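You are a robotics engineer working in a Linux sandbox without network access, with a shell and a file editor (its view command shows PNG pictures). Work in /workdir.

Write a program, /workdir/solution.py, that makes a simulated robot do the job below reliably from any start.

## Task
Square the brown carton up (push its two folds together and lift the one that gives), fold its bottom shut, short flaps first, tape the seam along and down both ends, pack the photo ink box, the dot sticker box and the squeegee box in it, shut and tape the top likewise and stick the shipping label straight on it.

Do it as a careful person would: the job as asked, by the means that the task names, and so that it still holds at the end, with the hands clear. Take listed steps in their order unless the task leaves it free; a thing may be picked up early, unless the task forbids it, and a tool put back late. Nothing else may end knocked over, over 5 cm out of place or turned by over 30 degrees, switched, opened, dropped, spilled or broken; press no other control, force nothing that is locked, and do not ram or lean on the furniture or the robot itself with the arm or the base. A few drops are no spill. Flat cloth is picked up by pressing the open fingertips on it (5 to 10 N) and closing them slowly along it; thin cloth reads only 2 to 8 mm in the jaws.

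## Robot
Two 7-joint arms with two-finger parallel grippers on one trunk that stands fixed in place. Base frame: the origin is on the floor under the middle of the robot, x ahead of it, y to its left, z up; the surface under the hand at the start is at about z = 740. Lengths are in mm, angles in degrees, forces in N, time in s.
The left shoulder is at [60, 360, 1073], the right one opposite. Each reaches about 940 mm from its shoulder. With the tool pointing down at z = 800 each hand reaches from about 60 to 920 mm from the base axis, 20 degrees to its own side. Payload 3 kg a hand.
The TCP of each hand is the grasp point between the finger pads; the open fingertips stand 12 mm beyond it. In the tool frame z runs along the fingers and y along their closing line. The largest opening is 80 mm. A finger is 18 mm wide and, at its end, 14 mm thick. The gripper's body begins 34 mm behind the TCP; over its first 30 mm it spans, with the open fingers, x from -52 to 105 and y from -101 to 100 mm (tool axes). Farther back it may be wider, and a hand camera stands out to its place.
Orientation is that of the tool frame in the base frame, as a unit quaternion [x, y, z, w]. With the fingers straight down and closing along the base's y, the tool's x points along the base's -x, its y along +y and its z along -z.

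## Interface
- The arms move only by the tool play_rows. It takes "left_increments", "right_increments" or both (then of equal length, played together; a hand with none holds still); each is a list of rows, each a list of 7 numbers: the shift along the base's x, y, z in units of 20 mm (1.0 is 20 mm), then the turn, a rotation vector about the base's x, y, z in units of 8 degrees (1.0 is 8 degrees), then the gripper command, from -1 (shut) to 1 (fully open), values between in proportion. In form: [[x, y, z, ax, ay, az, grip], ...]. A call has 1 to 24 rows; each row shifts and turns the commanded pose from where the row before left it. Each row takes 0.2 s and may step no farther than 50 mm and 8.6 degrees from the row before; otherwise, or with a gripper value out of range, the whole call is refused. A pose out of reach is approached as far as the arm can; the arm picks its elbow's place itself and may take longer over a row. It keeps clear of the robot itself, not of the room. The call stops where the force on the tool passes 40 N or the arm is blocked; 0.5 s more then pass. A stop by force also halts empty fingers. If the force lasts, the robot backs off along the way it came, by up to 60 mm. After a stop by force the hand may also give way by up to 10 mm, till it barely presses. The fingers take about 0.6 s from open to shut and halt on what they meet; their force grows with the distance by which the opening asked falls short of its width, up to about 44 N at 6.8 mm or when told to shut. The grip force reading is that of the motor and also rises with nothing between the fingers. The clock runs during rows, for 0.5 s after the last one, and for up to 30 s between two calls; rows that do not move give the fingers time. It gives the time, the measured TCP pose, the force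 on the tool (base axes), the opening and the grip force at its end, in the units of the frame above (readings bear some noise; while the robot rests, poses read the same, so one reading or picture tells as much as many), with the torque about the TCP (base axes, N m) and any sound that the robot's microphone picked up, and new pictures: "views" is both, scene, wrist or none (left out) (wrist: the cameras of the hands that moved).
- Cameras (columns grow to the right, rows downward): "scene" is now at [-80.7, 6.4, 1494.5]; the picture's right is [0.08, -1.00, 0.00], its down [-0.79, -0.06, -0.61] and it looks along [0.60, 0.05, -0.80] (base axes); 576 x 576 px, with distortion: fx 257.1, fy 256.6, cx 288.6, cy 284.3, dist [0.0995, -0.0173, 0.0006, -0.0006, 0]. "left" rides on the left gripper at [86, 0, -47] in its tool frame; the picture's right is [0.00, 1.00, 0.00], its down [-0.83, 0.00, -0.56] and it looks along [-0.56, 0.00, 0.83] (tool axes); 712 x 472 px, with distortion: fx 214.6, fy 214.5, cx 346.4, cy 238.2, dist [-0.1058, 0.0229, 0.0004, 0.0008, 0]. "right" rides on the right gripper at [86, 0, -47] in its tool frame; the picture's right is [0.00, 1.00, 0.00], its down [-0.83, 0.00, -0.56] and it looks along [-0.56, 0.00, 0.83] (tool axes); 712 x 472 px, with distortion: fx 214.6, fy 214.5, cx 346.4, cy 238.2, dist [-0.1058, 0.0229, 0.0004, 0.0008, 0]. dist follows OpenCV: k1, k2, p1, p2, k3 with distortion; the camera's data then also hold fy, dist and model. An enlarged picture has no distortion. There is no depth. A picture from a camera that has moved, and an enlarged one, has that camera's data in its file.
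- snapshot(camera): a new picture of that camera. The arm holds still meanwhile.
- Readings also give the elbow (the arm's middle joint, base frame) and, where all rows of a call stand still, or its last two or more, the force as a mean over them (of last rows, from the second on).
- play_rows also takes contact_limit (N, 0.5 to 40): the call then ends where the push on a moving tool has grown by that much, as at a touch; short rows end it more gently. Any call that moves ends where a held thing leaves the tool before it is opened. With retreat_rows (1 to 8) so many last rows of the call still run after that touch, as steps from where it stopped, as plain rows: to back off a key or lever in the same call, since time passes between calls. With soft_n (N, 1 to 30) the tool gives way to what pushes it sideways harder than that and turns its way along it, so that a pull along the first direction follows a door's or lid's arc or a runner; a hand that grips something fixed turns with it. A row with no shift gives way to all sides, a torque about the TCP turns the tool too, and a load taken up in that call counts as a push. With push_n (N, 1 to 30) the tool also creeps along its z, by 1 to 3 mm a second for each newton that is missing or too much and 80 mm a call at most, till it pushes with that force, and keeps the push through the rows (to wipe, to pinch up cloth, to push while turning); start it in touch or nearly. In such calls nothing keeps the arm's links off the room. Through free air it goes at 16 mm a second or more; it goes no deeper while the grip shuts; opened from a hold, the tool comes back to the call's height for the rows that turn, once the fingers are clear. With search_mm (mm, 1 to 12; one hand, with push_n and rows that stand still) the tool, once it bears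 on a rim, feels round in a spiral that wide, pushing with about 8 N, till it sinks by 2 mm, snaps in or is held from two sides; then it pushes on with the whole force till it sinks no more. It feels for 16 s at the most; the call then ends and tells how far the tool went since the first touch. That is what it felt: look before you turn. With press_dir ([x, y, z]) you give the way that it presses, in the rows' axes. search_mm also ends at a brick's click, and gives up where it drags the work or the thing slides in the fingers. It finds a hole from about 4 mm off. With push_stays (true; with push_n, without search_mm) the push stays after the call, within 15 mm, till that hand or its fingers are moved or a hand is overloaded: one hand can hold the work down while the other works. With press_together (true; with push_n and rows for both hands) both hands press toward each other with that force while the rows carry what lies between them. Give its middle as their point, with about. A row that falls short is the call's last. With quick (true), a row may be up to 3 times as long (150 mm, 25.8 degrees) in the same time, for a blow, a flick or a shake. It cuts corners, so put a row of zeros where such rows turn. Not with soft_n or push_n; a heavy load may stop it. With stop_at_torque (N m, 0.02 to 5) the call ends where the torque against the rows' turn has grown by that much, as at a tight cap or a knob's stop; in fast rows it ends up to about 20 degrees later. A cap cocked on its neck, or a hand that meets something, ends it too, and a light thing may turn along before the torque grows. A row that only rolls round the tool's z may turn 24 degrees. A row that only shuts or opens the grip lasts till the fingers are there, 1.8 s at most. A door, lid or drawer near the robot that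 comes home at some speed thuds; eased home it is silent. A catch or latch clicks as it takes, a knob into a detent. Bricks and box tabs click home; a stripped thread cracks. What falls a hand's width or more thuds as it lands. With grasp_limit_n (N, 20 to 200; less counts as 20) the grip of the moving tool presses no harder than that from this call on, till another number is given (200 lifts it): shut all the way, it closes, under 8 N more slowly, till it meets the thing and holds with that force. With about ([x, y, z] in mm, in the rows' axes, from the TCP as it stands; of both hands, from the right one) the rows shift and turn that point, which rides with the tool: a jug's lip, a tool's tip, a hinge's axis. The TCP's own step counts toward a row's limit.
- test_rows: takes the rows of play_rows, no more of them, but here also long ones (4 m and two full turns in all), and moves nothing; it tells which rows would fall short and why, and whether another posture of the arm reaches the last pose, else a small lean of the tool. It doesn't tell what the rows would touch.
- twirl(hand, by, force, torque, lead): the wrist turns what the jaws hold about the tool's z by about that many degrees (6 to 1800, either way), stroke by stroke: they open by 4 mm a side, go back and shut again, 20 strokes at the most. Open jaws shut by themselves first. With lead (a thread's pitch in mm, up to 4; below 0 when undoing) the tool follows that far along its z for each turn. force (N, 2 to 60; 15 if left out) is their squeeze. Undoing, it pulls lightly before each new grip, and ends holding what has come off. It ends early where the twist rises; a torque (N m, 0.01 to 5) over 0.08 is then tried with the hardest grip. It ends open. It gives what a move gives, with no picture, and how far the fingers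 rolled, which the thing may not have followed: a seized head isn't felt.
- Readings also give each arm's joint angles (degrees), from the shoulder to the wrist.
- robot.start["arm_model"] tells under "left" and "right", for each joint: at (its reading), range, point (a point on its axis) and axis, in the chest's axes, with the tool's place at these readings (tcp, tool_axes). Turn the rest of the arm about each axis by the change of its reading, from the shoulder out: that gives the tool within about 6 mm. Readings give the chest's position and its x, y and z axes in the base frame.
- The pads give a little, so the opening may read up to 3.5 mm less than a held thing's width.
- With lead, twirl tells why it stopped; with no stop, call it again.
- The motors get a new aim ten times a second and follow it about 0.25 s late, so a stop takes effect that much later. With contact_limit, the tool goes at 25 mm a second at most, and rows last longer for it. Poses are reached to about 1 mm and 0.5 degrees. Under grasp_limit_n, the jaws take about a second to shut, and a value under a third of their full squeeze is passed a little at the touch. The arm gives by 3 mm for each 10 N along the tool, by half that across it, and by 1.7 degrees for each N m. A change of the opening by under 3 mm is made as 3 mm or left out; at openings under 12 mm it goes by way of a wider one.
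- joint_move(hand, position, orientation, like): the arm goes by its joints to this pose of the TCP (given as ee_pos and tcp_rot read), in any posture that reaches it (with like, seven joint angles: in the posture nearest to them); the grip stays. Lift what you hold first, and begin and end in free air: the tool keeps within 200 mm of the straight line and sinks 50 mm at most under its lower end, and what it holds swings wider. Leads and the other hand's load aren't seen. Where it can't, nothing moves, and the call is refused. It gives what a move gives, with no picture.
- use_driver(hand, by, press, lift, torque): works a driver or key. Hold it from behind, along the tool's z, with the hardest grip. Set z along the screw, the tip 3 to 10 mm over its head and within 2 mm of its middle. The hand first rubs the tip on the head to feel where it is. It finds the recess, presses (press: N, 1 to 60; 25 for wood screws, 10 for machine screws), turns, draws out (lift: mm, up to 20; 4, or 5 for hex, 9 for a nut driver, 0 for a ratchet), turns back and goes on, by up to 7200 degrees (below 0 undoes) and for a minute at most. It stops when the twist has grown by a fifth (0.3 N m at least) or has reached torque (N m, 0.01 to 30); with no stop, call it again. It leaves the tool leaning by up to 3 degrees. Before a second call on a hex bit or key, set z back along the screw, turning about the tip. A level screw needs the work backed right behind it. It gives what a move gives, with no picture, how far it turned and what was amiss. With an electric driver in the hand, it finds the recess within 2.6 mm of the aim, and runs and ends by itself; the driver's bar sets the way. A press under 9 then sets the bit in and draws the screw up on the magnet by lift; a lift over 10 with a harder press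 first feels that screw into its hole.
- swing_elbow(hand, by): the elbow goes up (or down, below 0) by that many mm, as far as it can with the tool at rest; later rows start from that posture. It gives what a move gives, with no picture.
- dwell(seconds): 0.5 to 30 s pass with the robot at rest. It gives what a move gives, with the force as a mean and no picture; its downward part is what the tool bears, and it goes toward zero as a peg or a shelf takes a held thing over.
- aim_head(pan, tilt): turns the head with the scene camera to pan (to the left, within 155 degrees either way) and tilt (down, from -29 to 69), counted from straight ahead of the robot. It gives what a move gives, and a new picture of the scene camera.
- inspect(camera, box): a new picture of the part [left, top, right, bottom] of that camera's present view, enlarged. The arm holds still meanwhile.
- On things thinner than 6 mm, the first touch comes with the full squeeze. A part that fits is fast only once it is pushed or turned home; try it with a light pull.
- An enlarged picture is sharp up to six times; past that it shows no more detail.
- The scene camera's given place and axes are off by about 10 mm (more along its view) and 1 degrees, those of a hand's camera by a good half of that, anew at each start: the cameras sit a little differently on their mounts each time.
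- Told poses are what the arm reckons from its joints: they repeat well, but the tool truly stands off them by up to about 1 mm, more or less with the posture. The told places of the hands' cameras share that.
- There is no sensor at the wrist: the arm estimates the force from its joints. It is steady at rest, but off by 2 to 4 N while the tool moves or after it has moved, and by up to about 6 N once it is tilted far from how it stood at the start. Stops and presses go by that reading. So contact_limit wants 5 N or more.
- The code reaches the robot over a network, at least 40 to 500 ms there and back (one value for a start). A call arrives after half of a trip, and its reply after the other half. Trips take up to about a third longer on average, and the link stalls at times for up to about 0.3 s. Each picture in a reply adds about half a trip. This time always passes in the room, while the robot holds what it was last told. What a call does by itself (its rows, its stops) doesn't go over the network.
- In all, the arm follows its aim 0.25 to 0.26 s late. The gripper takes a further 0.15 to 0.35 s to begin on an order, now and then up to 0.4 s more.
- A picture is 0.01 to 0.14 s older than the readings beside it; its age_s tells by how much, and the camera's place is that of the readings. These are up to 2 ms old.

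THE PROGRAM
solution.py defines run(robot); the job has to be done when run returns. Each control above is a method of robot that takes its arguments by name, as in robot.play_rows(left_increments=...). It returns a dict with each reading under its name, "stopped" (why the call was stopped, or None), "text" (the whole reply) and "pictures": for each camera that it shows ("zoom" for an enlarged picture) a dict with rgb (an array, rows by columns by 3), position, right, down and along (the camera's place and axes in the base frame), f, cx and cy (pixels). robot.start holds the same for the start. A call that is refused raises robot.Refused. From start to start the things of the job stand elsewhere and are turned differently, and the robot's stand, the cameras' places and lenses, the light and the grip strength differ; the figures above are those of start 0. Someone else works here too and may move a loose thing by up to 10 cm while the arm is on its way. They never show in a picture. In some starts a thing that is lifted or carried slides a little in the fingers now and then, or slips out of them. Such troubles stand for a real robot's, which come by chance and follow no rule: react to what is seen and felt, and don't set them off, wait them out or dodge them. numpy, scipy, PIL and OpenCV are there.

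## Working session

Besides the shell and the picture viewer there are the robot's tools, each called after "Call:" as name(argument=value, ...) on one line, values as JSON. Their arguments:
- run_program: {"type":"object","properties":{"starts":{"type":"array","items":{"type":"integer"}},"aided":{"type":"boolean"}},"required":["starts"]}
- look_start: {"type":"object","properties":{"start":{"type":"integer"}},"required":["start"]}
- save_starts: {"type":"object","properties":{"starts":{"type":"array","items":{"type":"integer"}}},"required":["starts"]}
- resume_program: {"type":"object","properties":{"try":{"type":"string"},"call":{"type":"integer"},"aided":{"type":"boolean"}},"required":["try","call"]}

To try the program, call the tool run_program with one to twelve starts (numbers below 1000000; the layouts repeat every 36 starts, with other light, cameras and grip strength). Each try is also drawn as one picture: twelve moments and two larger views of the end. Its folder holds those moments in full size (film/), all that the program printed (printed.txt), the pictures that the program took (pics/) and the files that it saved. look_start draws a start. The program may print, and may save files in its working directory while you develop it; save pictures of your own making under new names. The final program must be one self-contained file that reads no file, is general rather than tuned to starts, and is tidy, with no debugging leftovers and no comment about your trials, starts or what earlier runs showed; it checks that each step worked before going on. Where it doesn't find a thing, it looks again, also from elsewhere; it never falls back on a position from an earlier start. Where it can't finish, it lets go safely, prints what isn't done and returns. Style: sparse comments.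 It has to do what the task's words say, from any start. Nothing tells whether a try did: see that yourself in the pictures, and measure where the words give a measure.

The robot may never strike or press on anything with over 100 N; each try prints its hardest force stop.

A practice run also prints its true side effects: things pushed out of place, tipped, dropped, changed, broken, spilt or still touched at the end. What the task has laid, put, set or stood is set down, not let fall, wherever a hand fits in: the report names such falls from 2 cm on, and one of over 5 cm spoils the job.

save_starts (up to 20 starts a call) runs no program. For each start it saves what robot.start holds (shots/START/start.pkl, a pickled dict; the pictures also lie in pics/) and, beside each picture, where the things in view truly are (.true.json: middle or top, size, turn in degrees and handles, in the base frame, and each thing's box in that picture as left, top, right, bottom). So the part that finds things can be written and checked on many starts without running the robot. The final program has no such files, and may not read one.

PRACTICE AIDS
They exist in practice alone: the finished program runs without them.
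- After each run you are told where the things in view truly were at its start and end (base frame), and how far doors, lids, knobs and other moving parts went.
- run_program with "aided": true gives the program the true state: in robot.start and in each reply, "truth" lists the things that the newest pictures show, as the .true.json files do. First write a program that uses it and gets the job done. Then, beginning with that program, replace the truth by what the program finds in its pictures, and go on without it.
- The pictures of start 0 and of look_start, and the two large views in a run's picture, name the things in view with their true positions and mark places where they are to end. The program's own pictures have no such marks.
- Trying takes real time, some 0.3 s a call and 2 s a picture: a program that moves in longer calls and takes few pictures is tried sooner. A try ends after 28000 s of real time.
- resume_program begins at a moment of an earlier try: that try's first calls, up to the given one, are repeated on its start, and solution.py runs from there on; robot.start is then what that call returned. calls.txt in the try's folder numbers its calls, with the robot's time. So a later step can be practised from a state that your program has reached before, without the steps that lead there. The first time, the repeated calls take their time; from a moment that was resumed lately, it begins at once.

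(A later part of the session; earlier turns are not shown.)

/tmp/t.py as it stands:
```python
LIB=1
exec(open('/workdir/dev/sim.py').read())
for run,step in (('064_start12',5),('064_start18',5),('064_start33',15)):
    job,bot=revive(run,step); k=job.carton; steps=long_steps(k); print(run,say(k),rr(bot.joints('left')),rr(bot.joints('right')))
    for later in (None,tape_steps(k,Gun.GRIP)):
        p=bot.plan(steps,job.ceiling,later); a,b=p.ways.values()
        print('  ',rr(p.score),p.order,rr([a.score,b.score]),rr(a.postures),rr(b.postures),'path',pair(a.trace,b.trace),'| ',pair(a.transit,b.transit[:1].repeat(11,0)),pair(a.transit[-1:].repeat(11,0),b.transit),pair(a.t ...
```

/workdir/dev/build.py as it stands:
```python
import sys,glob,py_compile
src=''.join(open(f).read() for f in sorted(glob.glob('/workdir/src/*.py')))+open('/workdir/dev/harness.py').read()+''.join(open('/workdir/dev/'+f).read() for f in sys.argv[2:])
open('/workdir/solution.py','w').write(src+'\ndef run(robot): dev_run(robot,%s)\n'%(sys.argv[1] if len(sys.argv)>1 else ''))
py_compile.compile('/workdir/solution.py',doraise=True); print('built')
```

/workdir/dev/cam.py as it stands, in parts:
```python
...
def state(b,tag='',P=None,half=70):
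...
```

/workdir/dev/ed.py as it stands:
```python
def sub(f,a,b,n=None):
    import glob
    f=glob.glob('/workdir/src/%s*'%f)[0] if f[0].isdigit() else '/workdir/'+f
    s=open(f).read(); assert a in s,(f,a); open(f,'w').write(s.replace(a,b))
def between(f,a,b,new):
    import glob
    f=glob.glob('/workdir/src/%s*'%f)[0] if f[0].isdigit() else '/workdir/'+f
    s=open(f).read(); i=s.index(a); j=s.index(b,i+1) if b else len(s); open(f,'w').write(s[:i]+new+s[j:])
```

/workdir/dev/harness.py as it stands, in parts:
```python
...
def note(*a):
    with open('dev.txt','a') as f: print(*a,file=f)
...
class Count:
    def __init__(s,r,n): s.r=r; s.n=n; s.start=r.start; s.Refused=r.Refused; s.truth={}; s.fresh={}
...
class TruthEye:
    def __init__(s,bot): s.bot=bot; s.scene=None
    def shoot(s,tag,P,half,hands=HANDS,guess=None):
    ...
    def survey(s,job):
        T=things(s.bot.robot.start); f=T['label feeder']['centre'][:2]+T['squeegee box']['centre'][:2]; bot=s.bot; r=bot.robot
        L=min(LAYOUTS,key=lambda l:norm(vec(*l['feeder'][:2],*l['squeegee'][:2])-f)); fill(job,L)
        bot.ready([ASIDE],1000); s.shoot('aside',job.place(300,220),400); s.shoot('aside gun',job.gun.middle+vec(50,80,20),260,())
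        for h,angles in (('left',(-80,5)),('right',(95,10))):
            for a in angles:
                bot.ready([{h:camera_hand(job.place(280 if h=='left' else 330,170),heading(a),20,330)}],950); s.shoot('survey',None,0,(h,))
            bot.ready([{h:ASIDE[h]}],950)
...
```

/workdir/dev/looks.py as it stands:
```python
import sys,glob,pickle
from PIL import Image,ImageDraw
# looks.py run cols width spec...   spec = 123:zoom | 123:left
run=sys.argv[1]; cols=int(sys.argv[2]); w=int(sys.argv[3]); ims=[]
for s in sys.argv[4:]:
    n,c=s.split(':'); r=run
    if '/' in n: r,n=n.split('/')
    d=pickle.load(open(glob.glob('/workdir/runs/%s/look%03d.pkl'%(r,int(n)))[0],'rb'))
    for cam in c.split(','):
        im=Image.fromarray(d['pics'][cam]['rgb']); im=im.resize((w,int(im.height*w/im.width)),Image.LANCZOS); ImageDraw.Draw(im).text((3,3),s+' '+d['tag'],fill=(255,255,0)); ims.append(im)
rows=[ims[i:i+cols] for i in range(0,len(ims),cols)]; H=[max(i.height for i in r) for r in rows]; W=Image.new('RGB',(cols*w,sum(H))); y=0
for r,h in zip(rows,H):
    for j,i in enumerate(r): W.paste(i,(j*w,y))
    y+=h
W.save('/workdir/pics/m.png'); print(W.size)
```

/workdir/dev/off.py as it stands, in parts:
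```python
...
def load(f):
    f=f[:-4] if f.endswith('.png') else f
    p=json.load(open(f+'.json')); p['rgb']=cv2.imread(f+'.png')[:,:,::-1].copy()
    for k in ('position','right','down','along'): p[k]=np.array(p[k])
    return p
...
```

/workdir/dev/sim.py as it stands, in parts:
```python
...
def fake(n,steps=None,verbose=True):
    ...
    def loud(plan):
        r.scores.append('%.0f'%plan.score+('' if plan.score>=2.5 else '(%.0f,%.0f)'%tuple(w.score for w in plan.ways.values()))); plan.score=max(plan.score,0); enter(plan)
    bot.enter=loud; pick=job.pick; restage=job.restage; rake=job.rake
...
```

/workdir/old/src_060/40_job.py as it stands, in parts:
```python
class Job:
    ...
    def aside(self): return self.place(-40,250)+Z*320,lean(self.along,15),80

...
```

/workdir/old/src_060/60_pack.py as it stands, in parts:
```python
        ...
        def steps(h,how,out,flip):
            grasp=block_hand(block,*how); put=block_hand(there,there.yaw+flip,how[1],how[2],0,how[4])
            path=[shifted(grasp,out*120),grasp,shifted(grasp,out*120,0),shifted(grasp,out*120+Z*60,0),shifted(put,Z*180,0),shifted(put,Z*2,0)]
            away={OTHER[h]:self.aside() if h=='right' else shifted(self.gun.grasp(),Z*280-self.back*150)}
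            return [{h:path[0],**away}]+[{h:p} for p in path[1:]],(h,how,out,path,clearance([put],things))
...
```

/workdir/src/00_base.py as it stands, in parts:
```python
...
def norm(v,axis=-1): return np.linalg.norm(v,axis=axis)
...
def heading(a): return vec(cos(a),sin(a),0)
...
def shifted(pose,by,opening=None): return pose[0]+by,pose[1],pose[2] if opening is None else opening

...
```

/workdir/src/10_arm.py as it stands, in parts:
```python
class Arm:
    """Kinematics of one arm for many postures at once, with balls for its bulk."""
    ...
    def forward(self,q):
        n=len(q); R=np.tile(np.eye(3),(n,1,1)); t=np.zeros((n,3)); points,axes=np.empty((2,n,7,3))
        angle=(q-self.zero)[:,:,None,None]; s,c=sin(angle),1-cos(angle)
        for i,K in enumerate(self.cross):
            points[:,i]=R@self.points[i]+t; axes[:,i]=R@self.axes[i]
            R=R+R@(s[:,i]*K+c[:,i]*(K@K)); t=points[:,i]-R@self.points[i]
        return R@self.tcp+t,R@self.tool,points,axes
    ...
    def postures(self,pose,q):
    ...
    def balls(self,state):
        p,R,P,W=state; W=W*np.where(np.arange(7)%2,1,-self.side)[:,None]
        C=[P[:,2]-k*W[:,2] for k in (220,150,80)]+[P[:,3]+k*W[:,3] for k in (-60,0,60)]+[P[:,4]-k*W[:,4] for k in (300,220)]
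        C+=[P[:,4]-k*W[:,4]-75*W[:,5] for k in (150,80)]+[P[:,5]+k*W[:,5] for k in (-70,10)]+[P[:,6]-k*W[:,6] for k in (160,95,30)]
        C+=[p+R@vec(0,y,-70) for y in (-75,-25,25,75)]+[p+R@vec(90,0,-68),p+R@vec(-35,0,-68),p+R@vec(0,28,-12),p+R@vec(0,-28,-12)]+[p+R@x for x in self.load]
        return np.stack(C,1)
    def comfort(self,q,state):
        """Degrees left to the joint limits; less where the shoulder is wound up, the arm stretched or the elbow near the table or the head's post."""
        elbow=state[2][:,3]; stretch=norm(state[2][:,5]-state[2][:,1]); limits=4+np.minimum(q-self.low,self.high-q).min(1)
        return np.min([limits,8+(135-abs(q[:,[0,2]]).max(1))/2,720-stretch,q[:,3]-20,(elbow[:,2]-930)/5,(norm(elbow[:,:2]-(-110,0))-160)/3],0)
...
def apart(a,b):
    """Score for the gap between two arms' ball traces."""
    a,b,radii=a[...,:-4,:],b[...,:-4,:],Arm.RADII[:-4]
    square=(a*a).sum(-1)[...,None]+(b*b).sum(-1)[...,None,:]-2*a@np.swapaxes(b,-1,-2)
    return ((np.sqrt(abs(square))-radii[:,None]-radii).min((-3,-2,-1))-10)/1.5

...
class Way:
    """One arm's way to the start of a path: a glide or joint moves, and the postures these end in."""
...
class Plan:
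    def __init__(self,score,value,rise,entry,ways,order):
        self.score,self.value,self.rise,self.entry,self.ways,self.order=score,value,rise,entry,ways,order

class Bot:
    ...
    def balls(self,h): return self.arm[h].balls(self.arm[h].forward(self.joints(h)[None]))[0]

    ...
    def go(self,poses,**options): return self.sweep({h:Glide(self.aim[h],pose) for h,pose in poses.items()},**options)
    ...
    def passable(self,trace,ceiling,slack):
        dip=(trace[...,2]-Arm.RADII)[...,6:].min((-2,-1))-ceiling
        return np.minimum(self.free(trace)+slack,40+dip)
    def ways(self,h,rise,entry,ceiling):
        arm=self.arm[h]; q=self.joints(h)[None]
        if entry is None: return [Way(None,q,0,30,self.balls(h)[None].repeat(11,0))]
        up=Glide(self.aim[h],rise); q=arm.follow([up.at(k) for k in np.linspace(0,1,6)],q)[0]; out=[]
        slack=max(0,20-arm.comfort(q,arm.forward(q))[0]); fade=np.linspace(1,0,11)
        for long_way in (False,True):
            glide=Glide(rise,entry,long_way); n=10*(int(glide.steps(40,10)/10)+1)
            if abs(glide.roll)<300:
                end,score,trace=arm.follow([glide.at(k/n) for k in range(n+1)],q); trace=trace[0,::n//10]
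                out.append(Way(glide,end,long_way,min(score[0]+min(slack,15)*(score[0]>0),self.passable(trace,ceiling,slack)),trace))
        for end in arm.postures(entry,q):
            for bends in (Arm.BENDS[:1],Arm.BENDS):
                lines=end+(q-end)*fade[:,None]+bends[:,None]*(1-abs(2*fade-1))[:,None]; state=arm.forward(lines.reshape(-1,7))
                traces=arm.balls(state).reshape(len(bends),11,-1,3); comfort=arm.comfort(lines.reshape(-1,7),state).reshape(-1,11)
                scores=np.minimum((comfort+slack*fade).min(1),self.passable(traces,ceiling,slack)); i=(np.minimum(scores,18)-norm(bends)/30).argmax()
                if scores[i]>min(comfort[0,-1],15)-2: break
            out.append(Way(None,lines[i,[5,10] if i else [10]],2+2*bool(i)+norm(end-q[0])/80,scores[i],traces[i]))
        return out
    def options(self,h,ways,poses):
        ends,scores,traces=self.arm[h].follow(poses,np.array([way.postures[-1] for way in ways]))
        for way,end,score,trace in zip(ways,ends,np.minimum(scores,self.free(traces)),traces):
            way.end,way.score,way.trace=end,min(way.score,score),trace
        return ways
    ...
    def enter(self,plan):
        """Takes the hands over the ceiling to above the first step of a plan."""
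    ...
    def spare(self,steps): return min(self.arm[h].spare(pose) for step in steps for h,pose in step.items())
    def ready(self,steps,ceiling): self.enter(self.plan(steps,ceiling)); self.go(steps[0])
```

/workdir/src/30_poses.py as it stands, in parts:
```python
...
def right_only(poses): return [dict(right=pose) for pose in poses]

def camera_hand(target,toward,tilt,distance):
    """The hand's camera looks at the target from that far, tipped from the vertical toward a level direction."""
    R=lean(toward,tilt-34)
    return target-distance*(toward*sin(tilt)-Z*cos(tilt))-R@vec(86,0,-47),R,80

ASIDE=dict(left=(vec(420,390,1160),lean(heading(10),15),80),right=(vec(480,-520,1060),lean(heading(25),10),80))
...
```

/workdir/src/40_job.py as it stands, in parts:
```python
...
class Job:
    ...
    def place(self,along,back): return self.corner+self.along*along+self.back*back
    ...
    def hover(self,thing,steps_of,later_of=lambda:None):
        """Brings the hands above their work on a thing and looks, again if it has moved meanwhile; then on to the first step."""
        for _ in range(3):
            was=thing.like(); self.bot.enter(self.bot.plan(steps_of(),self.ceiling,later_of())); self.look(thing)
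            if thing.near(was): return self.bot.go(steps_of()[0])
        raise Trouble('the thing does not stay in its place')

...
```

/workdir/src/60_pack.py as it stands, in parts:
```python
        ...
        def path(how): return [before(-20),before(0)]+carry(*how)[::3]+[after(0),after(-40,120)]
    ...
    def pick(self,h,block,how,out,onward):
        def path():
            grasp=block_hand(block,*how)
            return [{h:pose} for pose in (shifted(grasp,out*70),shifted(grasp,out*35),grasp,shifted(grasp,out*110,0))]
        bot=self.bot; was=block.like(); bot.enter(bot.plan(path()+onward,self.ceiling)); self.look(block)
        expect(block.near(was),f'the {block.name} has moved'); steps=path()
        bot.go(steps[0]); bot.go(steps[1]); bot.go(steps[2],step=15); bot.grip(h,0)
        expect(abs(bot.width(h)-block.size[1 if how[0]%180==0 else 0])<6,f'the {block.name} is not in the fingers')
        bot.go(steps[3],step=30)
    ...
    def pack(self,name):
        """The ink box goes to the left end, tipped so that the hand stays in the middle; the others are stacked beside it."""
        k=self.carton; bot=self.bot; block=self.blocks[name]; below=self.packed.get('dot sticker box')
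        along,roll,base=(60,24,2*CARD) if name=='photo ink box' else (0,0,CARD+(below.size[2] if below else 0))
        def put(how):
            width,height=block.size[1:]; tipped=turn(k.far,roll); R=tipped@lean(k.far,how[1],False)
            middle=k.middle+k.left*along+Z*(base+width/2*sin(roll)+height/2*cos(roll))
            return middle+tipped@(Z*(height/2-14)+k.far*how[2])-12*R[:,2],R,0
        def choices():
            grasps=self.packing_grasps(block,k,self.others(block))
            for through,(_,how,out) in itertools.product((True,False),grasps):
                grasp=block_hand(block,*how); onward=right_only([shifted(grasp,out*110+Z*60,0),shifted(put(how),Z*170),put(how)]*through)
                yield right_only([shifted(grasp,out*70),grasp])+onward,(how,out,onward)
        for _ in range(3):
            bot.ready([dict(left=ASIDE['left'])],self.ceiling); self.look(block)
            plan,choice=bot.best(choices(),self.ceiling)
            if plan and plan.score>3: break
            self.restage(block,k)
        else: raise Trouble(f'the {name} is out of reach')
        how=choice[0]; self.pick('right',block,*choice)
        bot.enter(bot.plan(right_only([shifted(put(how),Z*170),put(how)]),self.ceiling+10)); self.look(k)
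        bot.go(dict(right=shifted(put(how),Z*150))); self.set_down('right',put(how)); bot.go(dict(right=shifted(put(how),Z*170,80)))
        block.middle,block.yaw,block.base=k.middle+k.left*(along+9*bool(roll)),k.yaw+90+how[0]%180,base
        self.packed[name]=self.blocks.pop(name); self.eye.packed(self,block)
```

```bash
cd /workdir; export OMP_NUM_THREADS=1 OPENBLAS_NUM_THREADS=1; python3 - <<'E'
import sys; sys.path.insert(0,'dev')
from ed import *
between('10',"        for end in arm.postures(entry,q):","    def options(self",'''        ends=arm.postures(entry,q); stops=np.vstack([ends,arm.postures(rise,q)[::2]])
        for end in ends:
            middle=(q+end)/2
            for vias in (middle,np.vstack([middle+Arm.BENDS,stops])):
                lines=end+(q-end)*fade[:,None]+(vias-middle)[:,None]*(1-abs(2*fade-1))[:,None]; state=arm.forward(lines.reshape(-1,7))
                traces=arm.balls(state).reshape(len(vias),11,-1,3); comfort=arm.comfort(lines.reshape(-1,7),state).reshape(-1,11)
                scores=np.minimum((comfort+slack*fade).min(1),self.passable(traces,ceiling,slack))
                wander=norm(state[0].reshape(-1,11,1,3)-np.linspace(rise[0],entry[0],11)).min(2).max(1)
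                costs=2+np.maximum(wander-100,0)/25+norm(vias-q)/80+norm(vias-end)/80; i=(np.minimum(scores,18)-costs).argmax()
                if scores[i]>min(comfort[0,-1],15)-2 and wander[i]<130: break
            out.append(Way(None,lines[i,[5,10] if i else [10]],costs[i],scores[i],traces[i]))
        return out
''')
sub('10',"(50,7))","(40,7))")
sub('10',"    def ready(self,steps,ceiling): self.enter(self.plan(steps,ceiling)); self.go(steps[0])",'''    def approach(self,steps,ceiling,later=None):
        """Takes the hands to above the first step; if that is a tight fit, by way of their places aside."""
        plan=self.plan(steps,ceiling,later); empty={h:ASIDE[h] for h in steps[0] if self.aim[h][2]>0}
        if plan.score<6 and empty:
            detour=self.plan([empty],ceiling)
            if detour.score>plan.score: self.enter(detour); plan=self.plan(steps,ceiling,later)
        self.enter(plan)
    def ready(self,steps,ceiling): self.approach(steps,ceiling); self.go(steps[0])''')
sub('40',"self.bot.enter(self.bot.plan(steps_of(),self.ceiling,later_of()))","self.bot.approach(steps_of(),self.ceiling,later_of())")
sub('60',"bot.enter(bot.plan(path()+onward,self.ceiling))","bot.approach(path()+onward,self.ceiling)")
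sub('60',"bot.enter(bot.plan(right_only([shifted(put(how),Z*170),put(how)]),self.ceiling+10))","bot.approach(right_only([shifted(put(how),Z*170),put(how)]),self.ceiling+10)")
sub('dev/sim.py',"r.scores.append('%.0f'%plan.score","r.scores.append('%.0f'%plan.score")
E
time python3 /tmp/t.py; grep -n "flare" -A8 src/60_pack.py | sed -n 1,14p | cut -c1-50 >/dev/null
```

```text
064_start12 inv [611.5, -195.0] yaw-63.0 sk89 [64, 65, 0, 0] [67, 16, -29, 108, 16, 49, 56] [41, 22, -45, 101, 26, 70, -40]
   20 ('left', 'right') [21, 21] [[31, 33, -7, 79, 53, 63, -94]] [[31, -6, -16, 129, 0, 48, -11]] path 46@96%:blk-h |  117@9%:h-h 123@90%:h-h 9@81%:h-h 9@0%:h-h
   14 ('left', 'right') [14, 15] [[7, 15, 35, 106, -6, 53, 70], [-19, 54, 68, 82, -10, 50, -65]] [[59, -7, -43, 129, -5, 48, -8]] path 46@96%:blk-h |  106@54%:h-h 123@90%:h-h 9@81%:h-h -18@63%:h-h
064_start18 inv [597.0, -113.5] yaw-59.0 sk88 [63, 64, 0, 0] [39, 3, -3, 124, 6, 44, 63] [46, 22, -42, 100, 25, 70, -36]
   20 ('left', 'right') [21, 21] [[18, 21, 3, 97, 51, 58, -99]] [[47, -3, -23, 127, 0, 49, -7]] path 46@96%:blk-h |  118@9%:h-h 123@90%:h-h 7@81%:h-h 7@0%:h-h
   20 ('left', 'right') [20, 21] [[-11, 1, 47, 121, 4, 49, 65], [-33, 39, 66, 100, 10, 45, -76]] [[47, -3, -23, 127, 0, 49, -7]] path 46@96%:blk-h |  110@54%:h-h 123@90%:h-h 7@81%:h-h -6@54%:h-h
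064_start33 upr [586.5, -221.5] yaw-69.0 sk93 [63, 64, -61, -59] [73, 20, -28, 121, 97, 22, 74] [-32, 31, 25, 99, 24, 78, 48]
   16 ('left', 'right') [22, 16] [[42, 49, -25, 70, 70, 67, -104]] [[-97, 4, 110, 141, -5, 32, -3], [-74, 68, 96, 135, -75, 73, 40]] path 46@96%:blk-h |  208@45%:h-cam 146@36%:h-h 28@54%:cam-h 27@18%:cam-h
   7 ('left', 'right') [7, 9] [[5, 34, 32, 100, -148, -17, -68], [-16, 83, 82, 72, -44, 55, -57]] [[-26, -2, 40, 141, 4, 32, -10]] path 46@96%:blk-h |  121@63%:h-cam 144@81%:h-h 39@90%:cam-h -27@54%:h-h
real	0m9.995s
user	0m9.774s
sys	0m0.164s
```

```bash
cd /workdir; python3 - <<'E'
import sys; sys.path.insert(0,'dev')
from ed import *
sub('10',"""    def __init__(self,score,value,rise,entry,ways,order):
        self.score,self.value,self.rise,self.entry,self.ways,self.order=score,value,rise,entry,ways,order""","""    def __init__(self,score,value,rise,entry,ways,order):
        self.score,self.value,self.rise,self.entry,self.ways,self.order=score,value,rise,entry,ways,order
        self.elbow_room=apart(ways['left'].trace,ways['right'].trace)""")
sub('10',"if plan.score<6 and empty:","if plan.score<min(6,plan.elbow_room) and empty:")
sub('dev/harness.py',"""                bot.ready([{h:camera_hand(job.place(280 if h=='left' else 330,170),heading(a),20,330)}],950); s.shoot('survey',None,0,(h,))""","""                try: bot.ready([{h:camera_hand(job.place(280 if h=='left' else 330,170),heading(a),20,330)}],950); s.shoot('survey',None,0,(h,))
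                except Trouble as t: note('   TROUBLE survey',h,a,t)""")
E
python3 dev/build.py; python3 - <<'E'
import pickle,glob
for f in sorted(glob.glob('/workdir/runs/064_start5/look*.pkl')):
    d=pickle.load(open(f,'rb')); print(f[-7:-4],d['tag'].replace("'",'').replace('carton','c'),end='; ')
print({k:(v.shape if k=='rgb' else v) for k,v in d['pics']['zoom'].items()}); print({k:(v.shape if k=='rgb' else v) for k,v in d['pics']['left'].items()})
E
```

```text
built
007 aside; 008 aside gun; 011 survey; 014 survey; 019 survey; 022 survey; 028 c [drag]; 035 c [drag]; 040 block [rake]; 048 block [rake]; 053 c [open_up]; 064 c [open_up]; 070 c [stand]; 081 c [stand]; 087 c [square]; 100 c [square]; 105 c [fold_short]; 111 c [fold_short]; 118 c [fold_long]; 126 c [fold_long]; 131 c [fold_long]; 138 c [fold_long]; 140 gun [take_gun]; 143 gun [take_gun]; 154 held gun; 188 c [check_tape]; 193 c [flip]; 205 c [flip]; 211 c [flare]; 222 c [flare]; 234 c [flare]; 239 block [pack]; 244 block [pick]; 254 c [pack]; 262 packed; 267 block [pack]; 272 block [pick]; 282 c [pack]; 290 packed; 295 block [pack]; 299 block [pick]; 309 c [pack]; 317 packed; 321 c [fold_short]; 327 c [fold_short]; 332 c [slide]; 341 c [slide]; 347 c [fold_long]; 355 c [fold_long]; 360 c [fold_long]; 367 c [fold_long]; 369 gun [take_gun]; 372 gun [take_gun]; 381 held gun; 413 c [check_tape]; 415 gun [return_gun]; 418 block [label]; 423 block [label]; 435 c [label]; 438 label; 466 c [label]; 469 label; {'position': array([ -84.3,    3.1, 1490.1]), 'right': array([ 0.0388, -0.9992,  0.    ]), 'down': array([-0.8269, -0.0321, -0.5614]), 'along': array([ 0.5609,  0.0218, -0.8276]), 'f': 1798.7, 'cx': -206.7, 'cy': 672.6, 'age_s': 0.044, 'rgb': (576, 576, 3)}
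{'position': array([ 535.7,  -13.4, 1007.8]), 'right': array([ 0.2621, -0.6559,  0.7079]), 'down': array([-0.917 ,  0.0596,  0.3946]), 'along': array([-0.3009, -0.7525, -0.5858]), 'f': 214.6, 'cx': 346.4, 'cy': 238.2, 'fy': 214.5, 'dist': array([-0.1058,  0.0229,  0.0004,  0.0008,  0.    ]), 'model': 'radial', 'age_s': 0.019, 'rgb': (472, 712, 3)}
```

```bash
cd /workdir; python3 dev/looks.py 064_start5 4 440 7:zoom 8:zoom 35:zoom 64:zoom 11:left 14:left 19:right 22:right 81:zoom 100:zoom 111:zoom 138:zoom 154:zoom 188:zoom 234:zoom 466:zoom
```

```text
(1760, 1611)
```

View /workdir/pics/m.png

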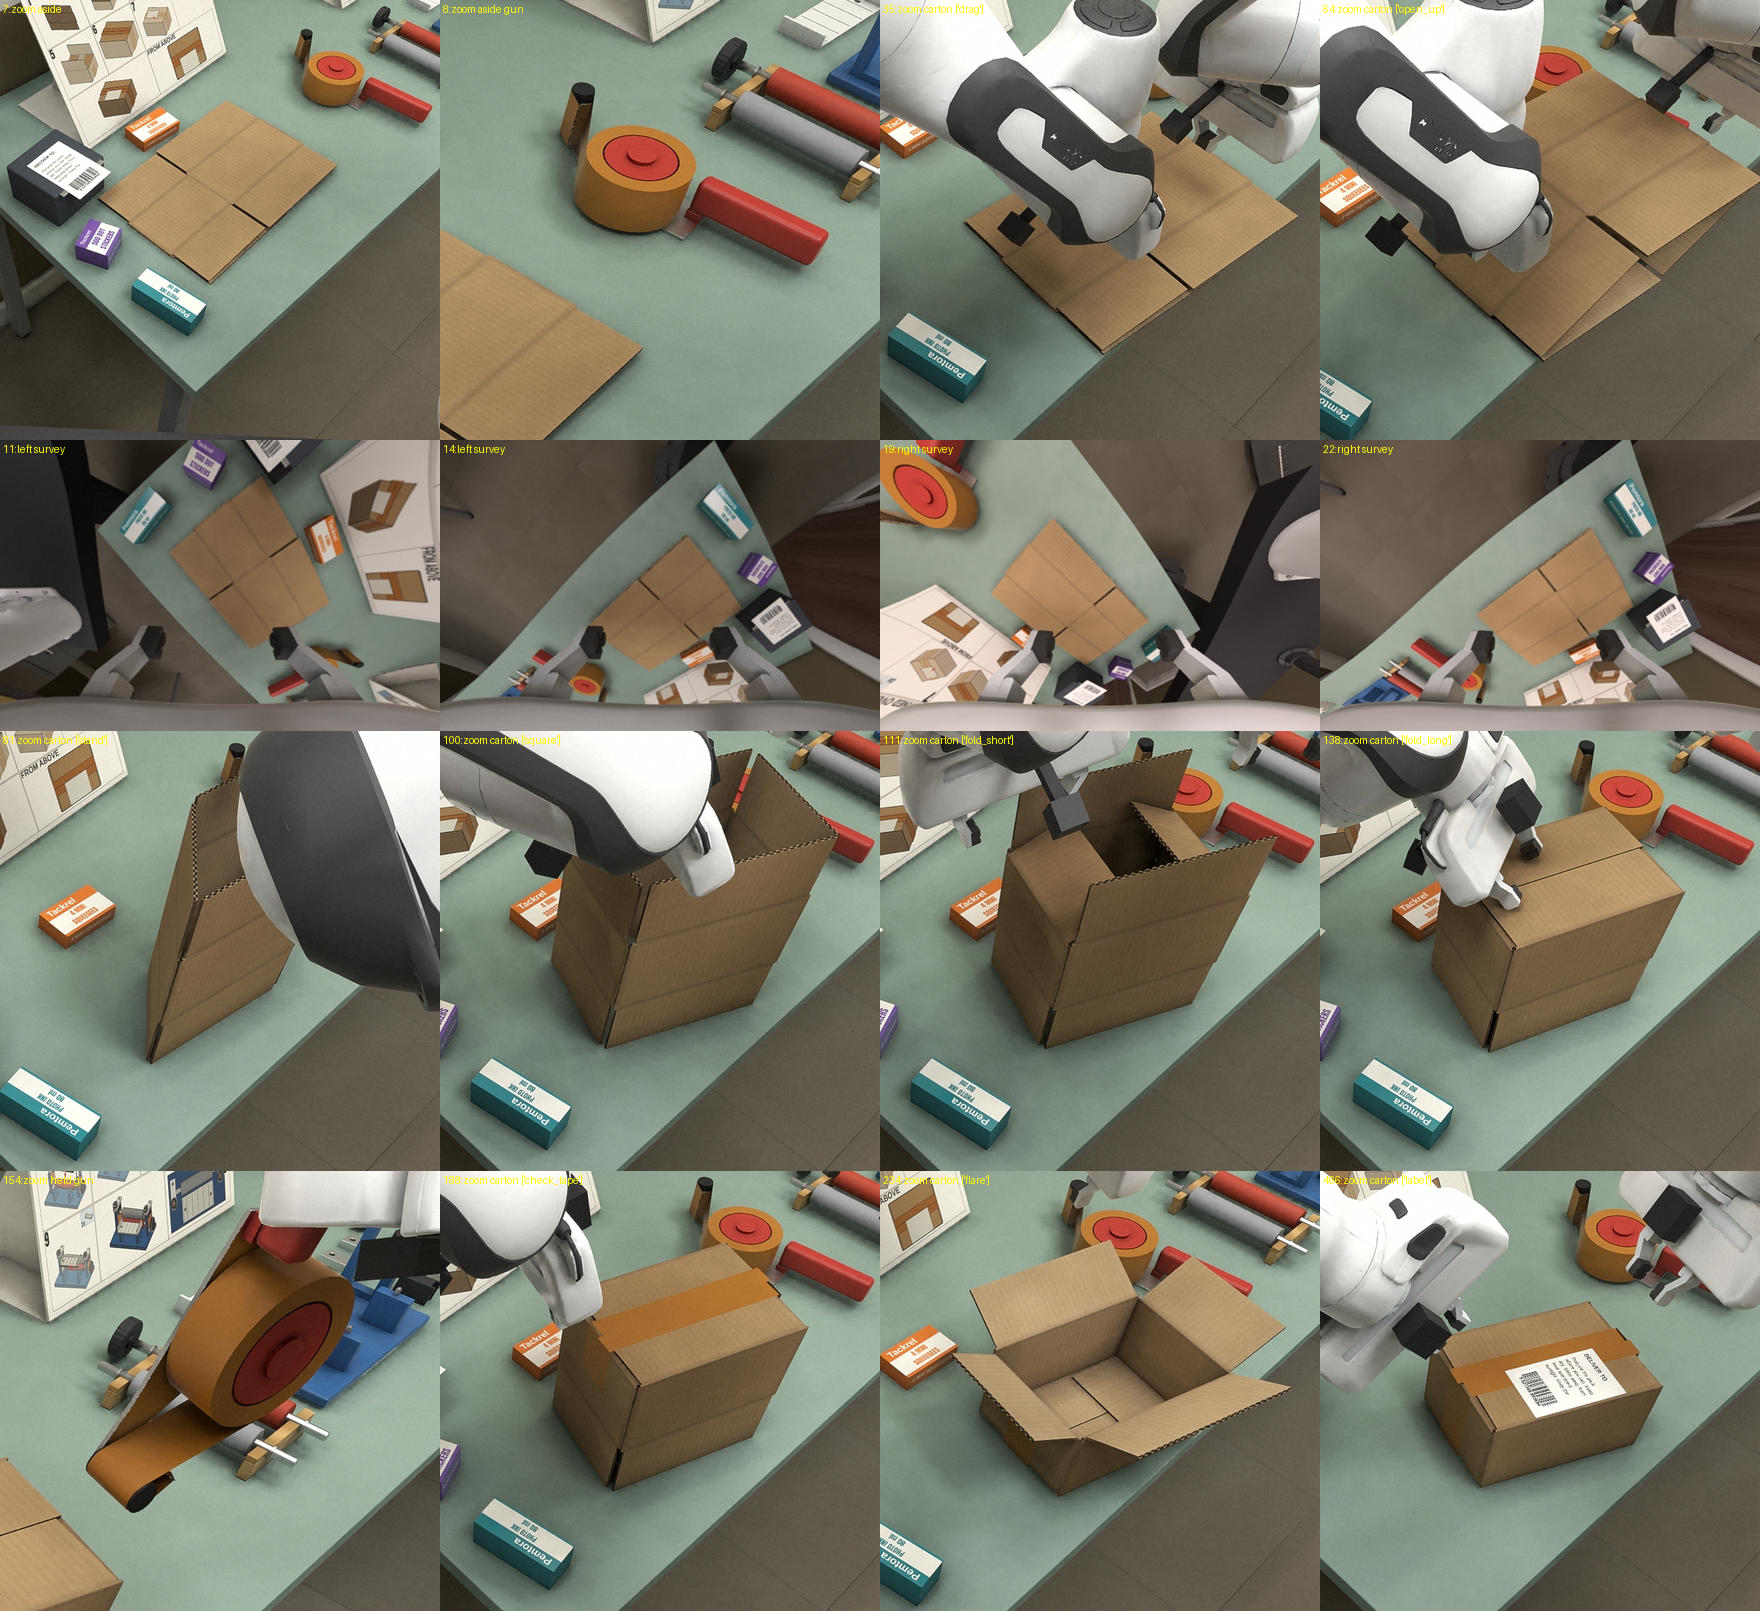

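```bash
cd /workdir; python3 dev/looks.py 064_start5 4 440 53:left,right 70:right 87:left 105:left,right 118:left,right 138:left,right 143:right 188:left 244:right 262:right 317:right 423:left 413:left,right 438:zoom 423:zoom
```

```text
(1760, 1604)
```

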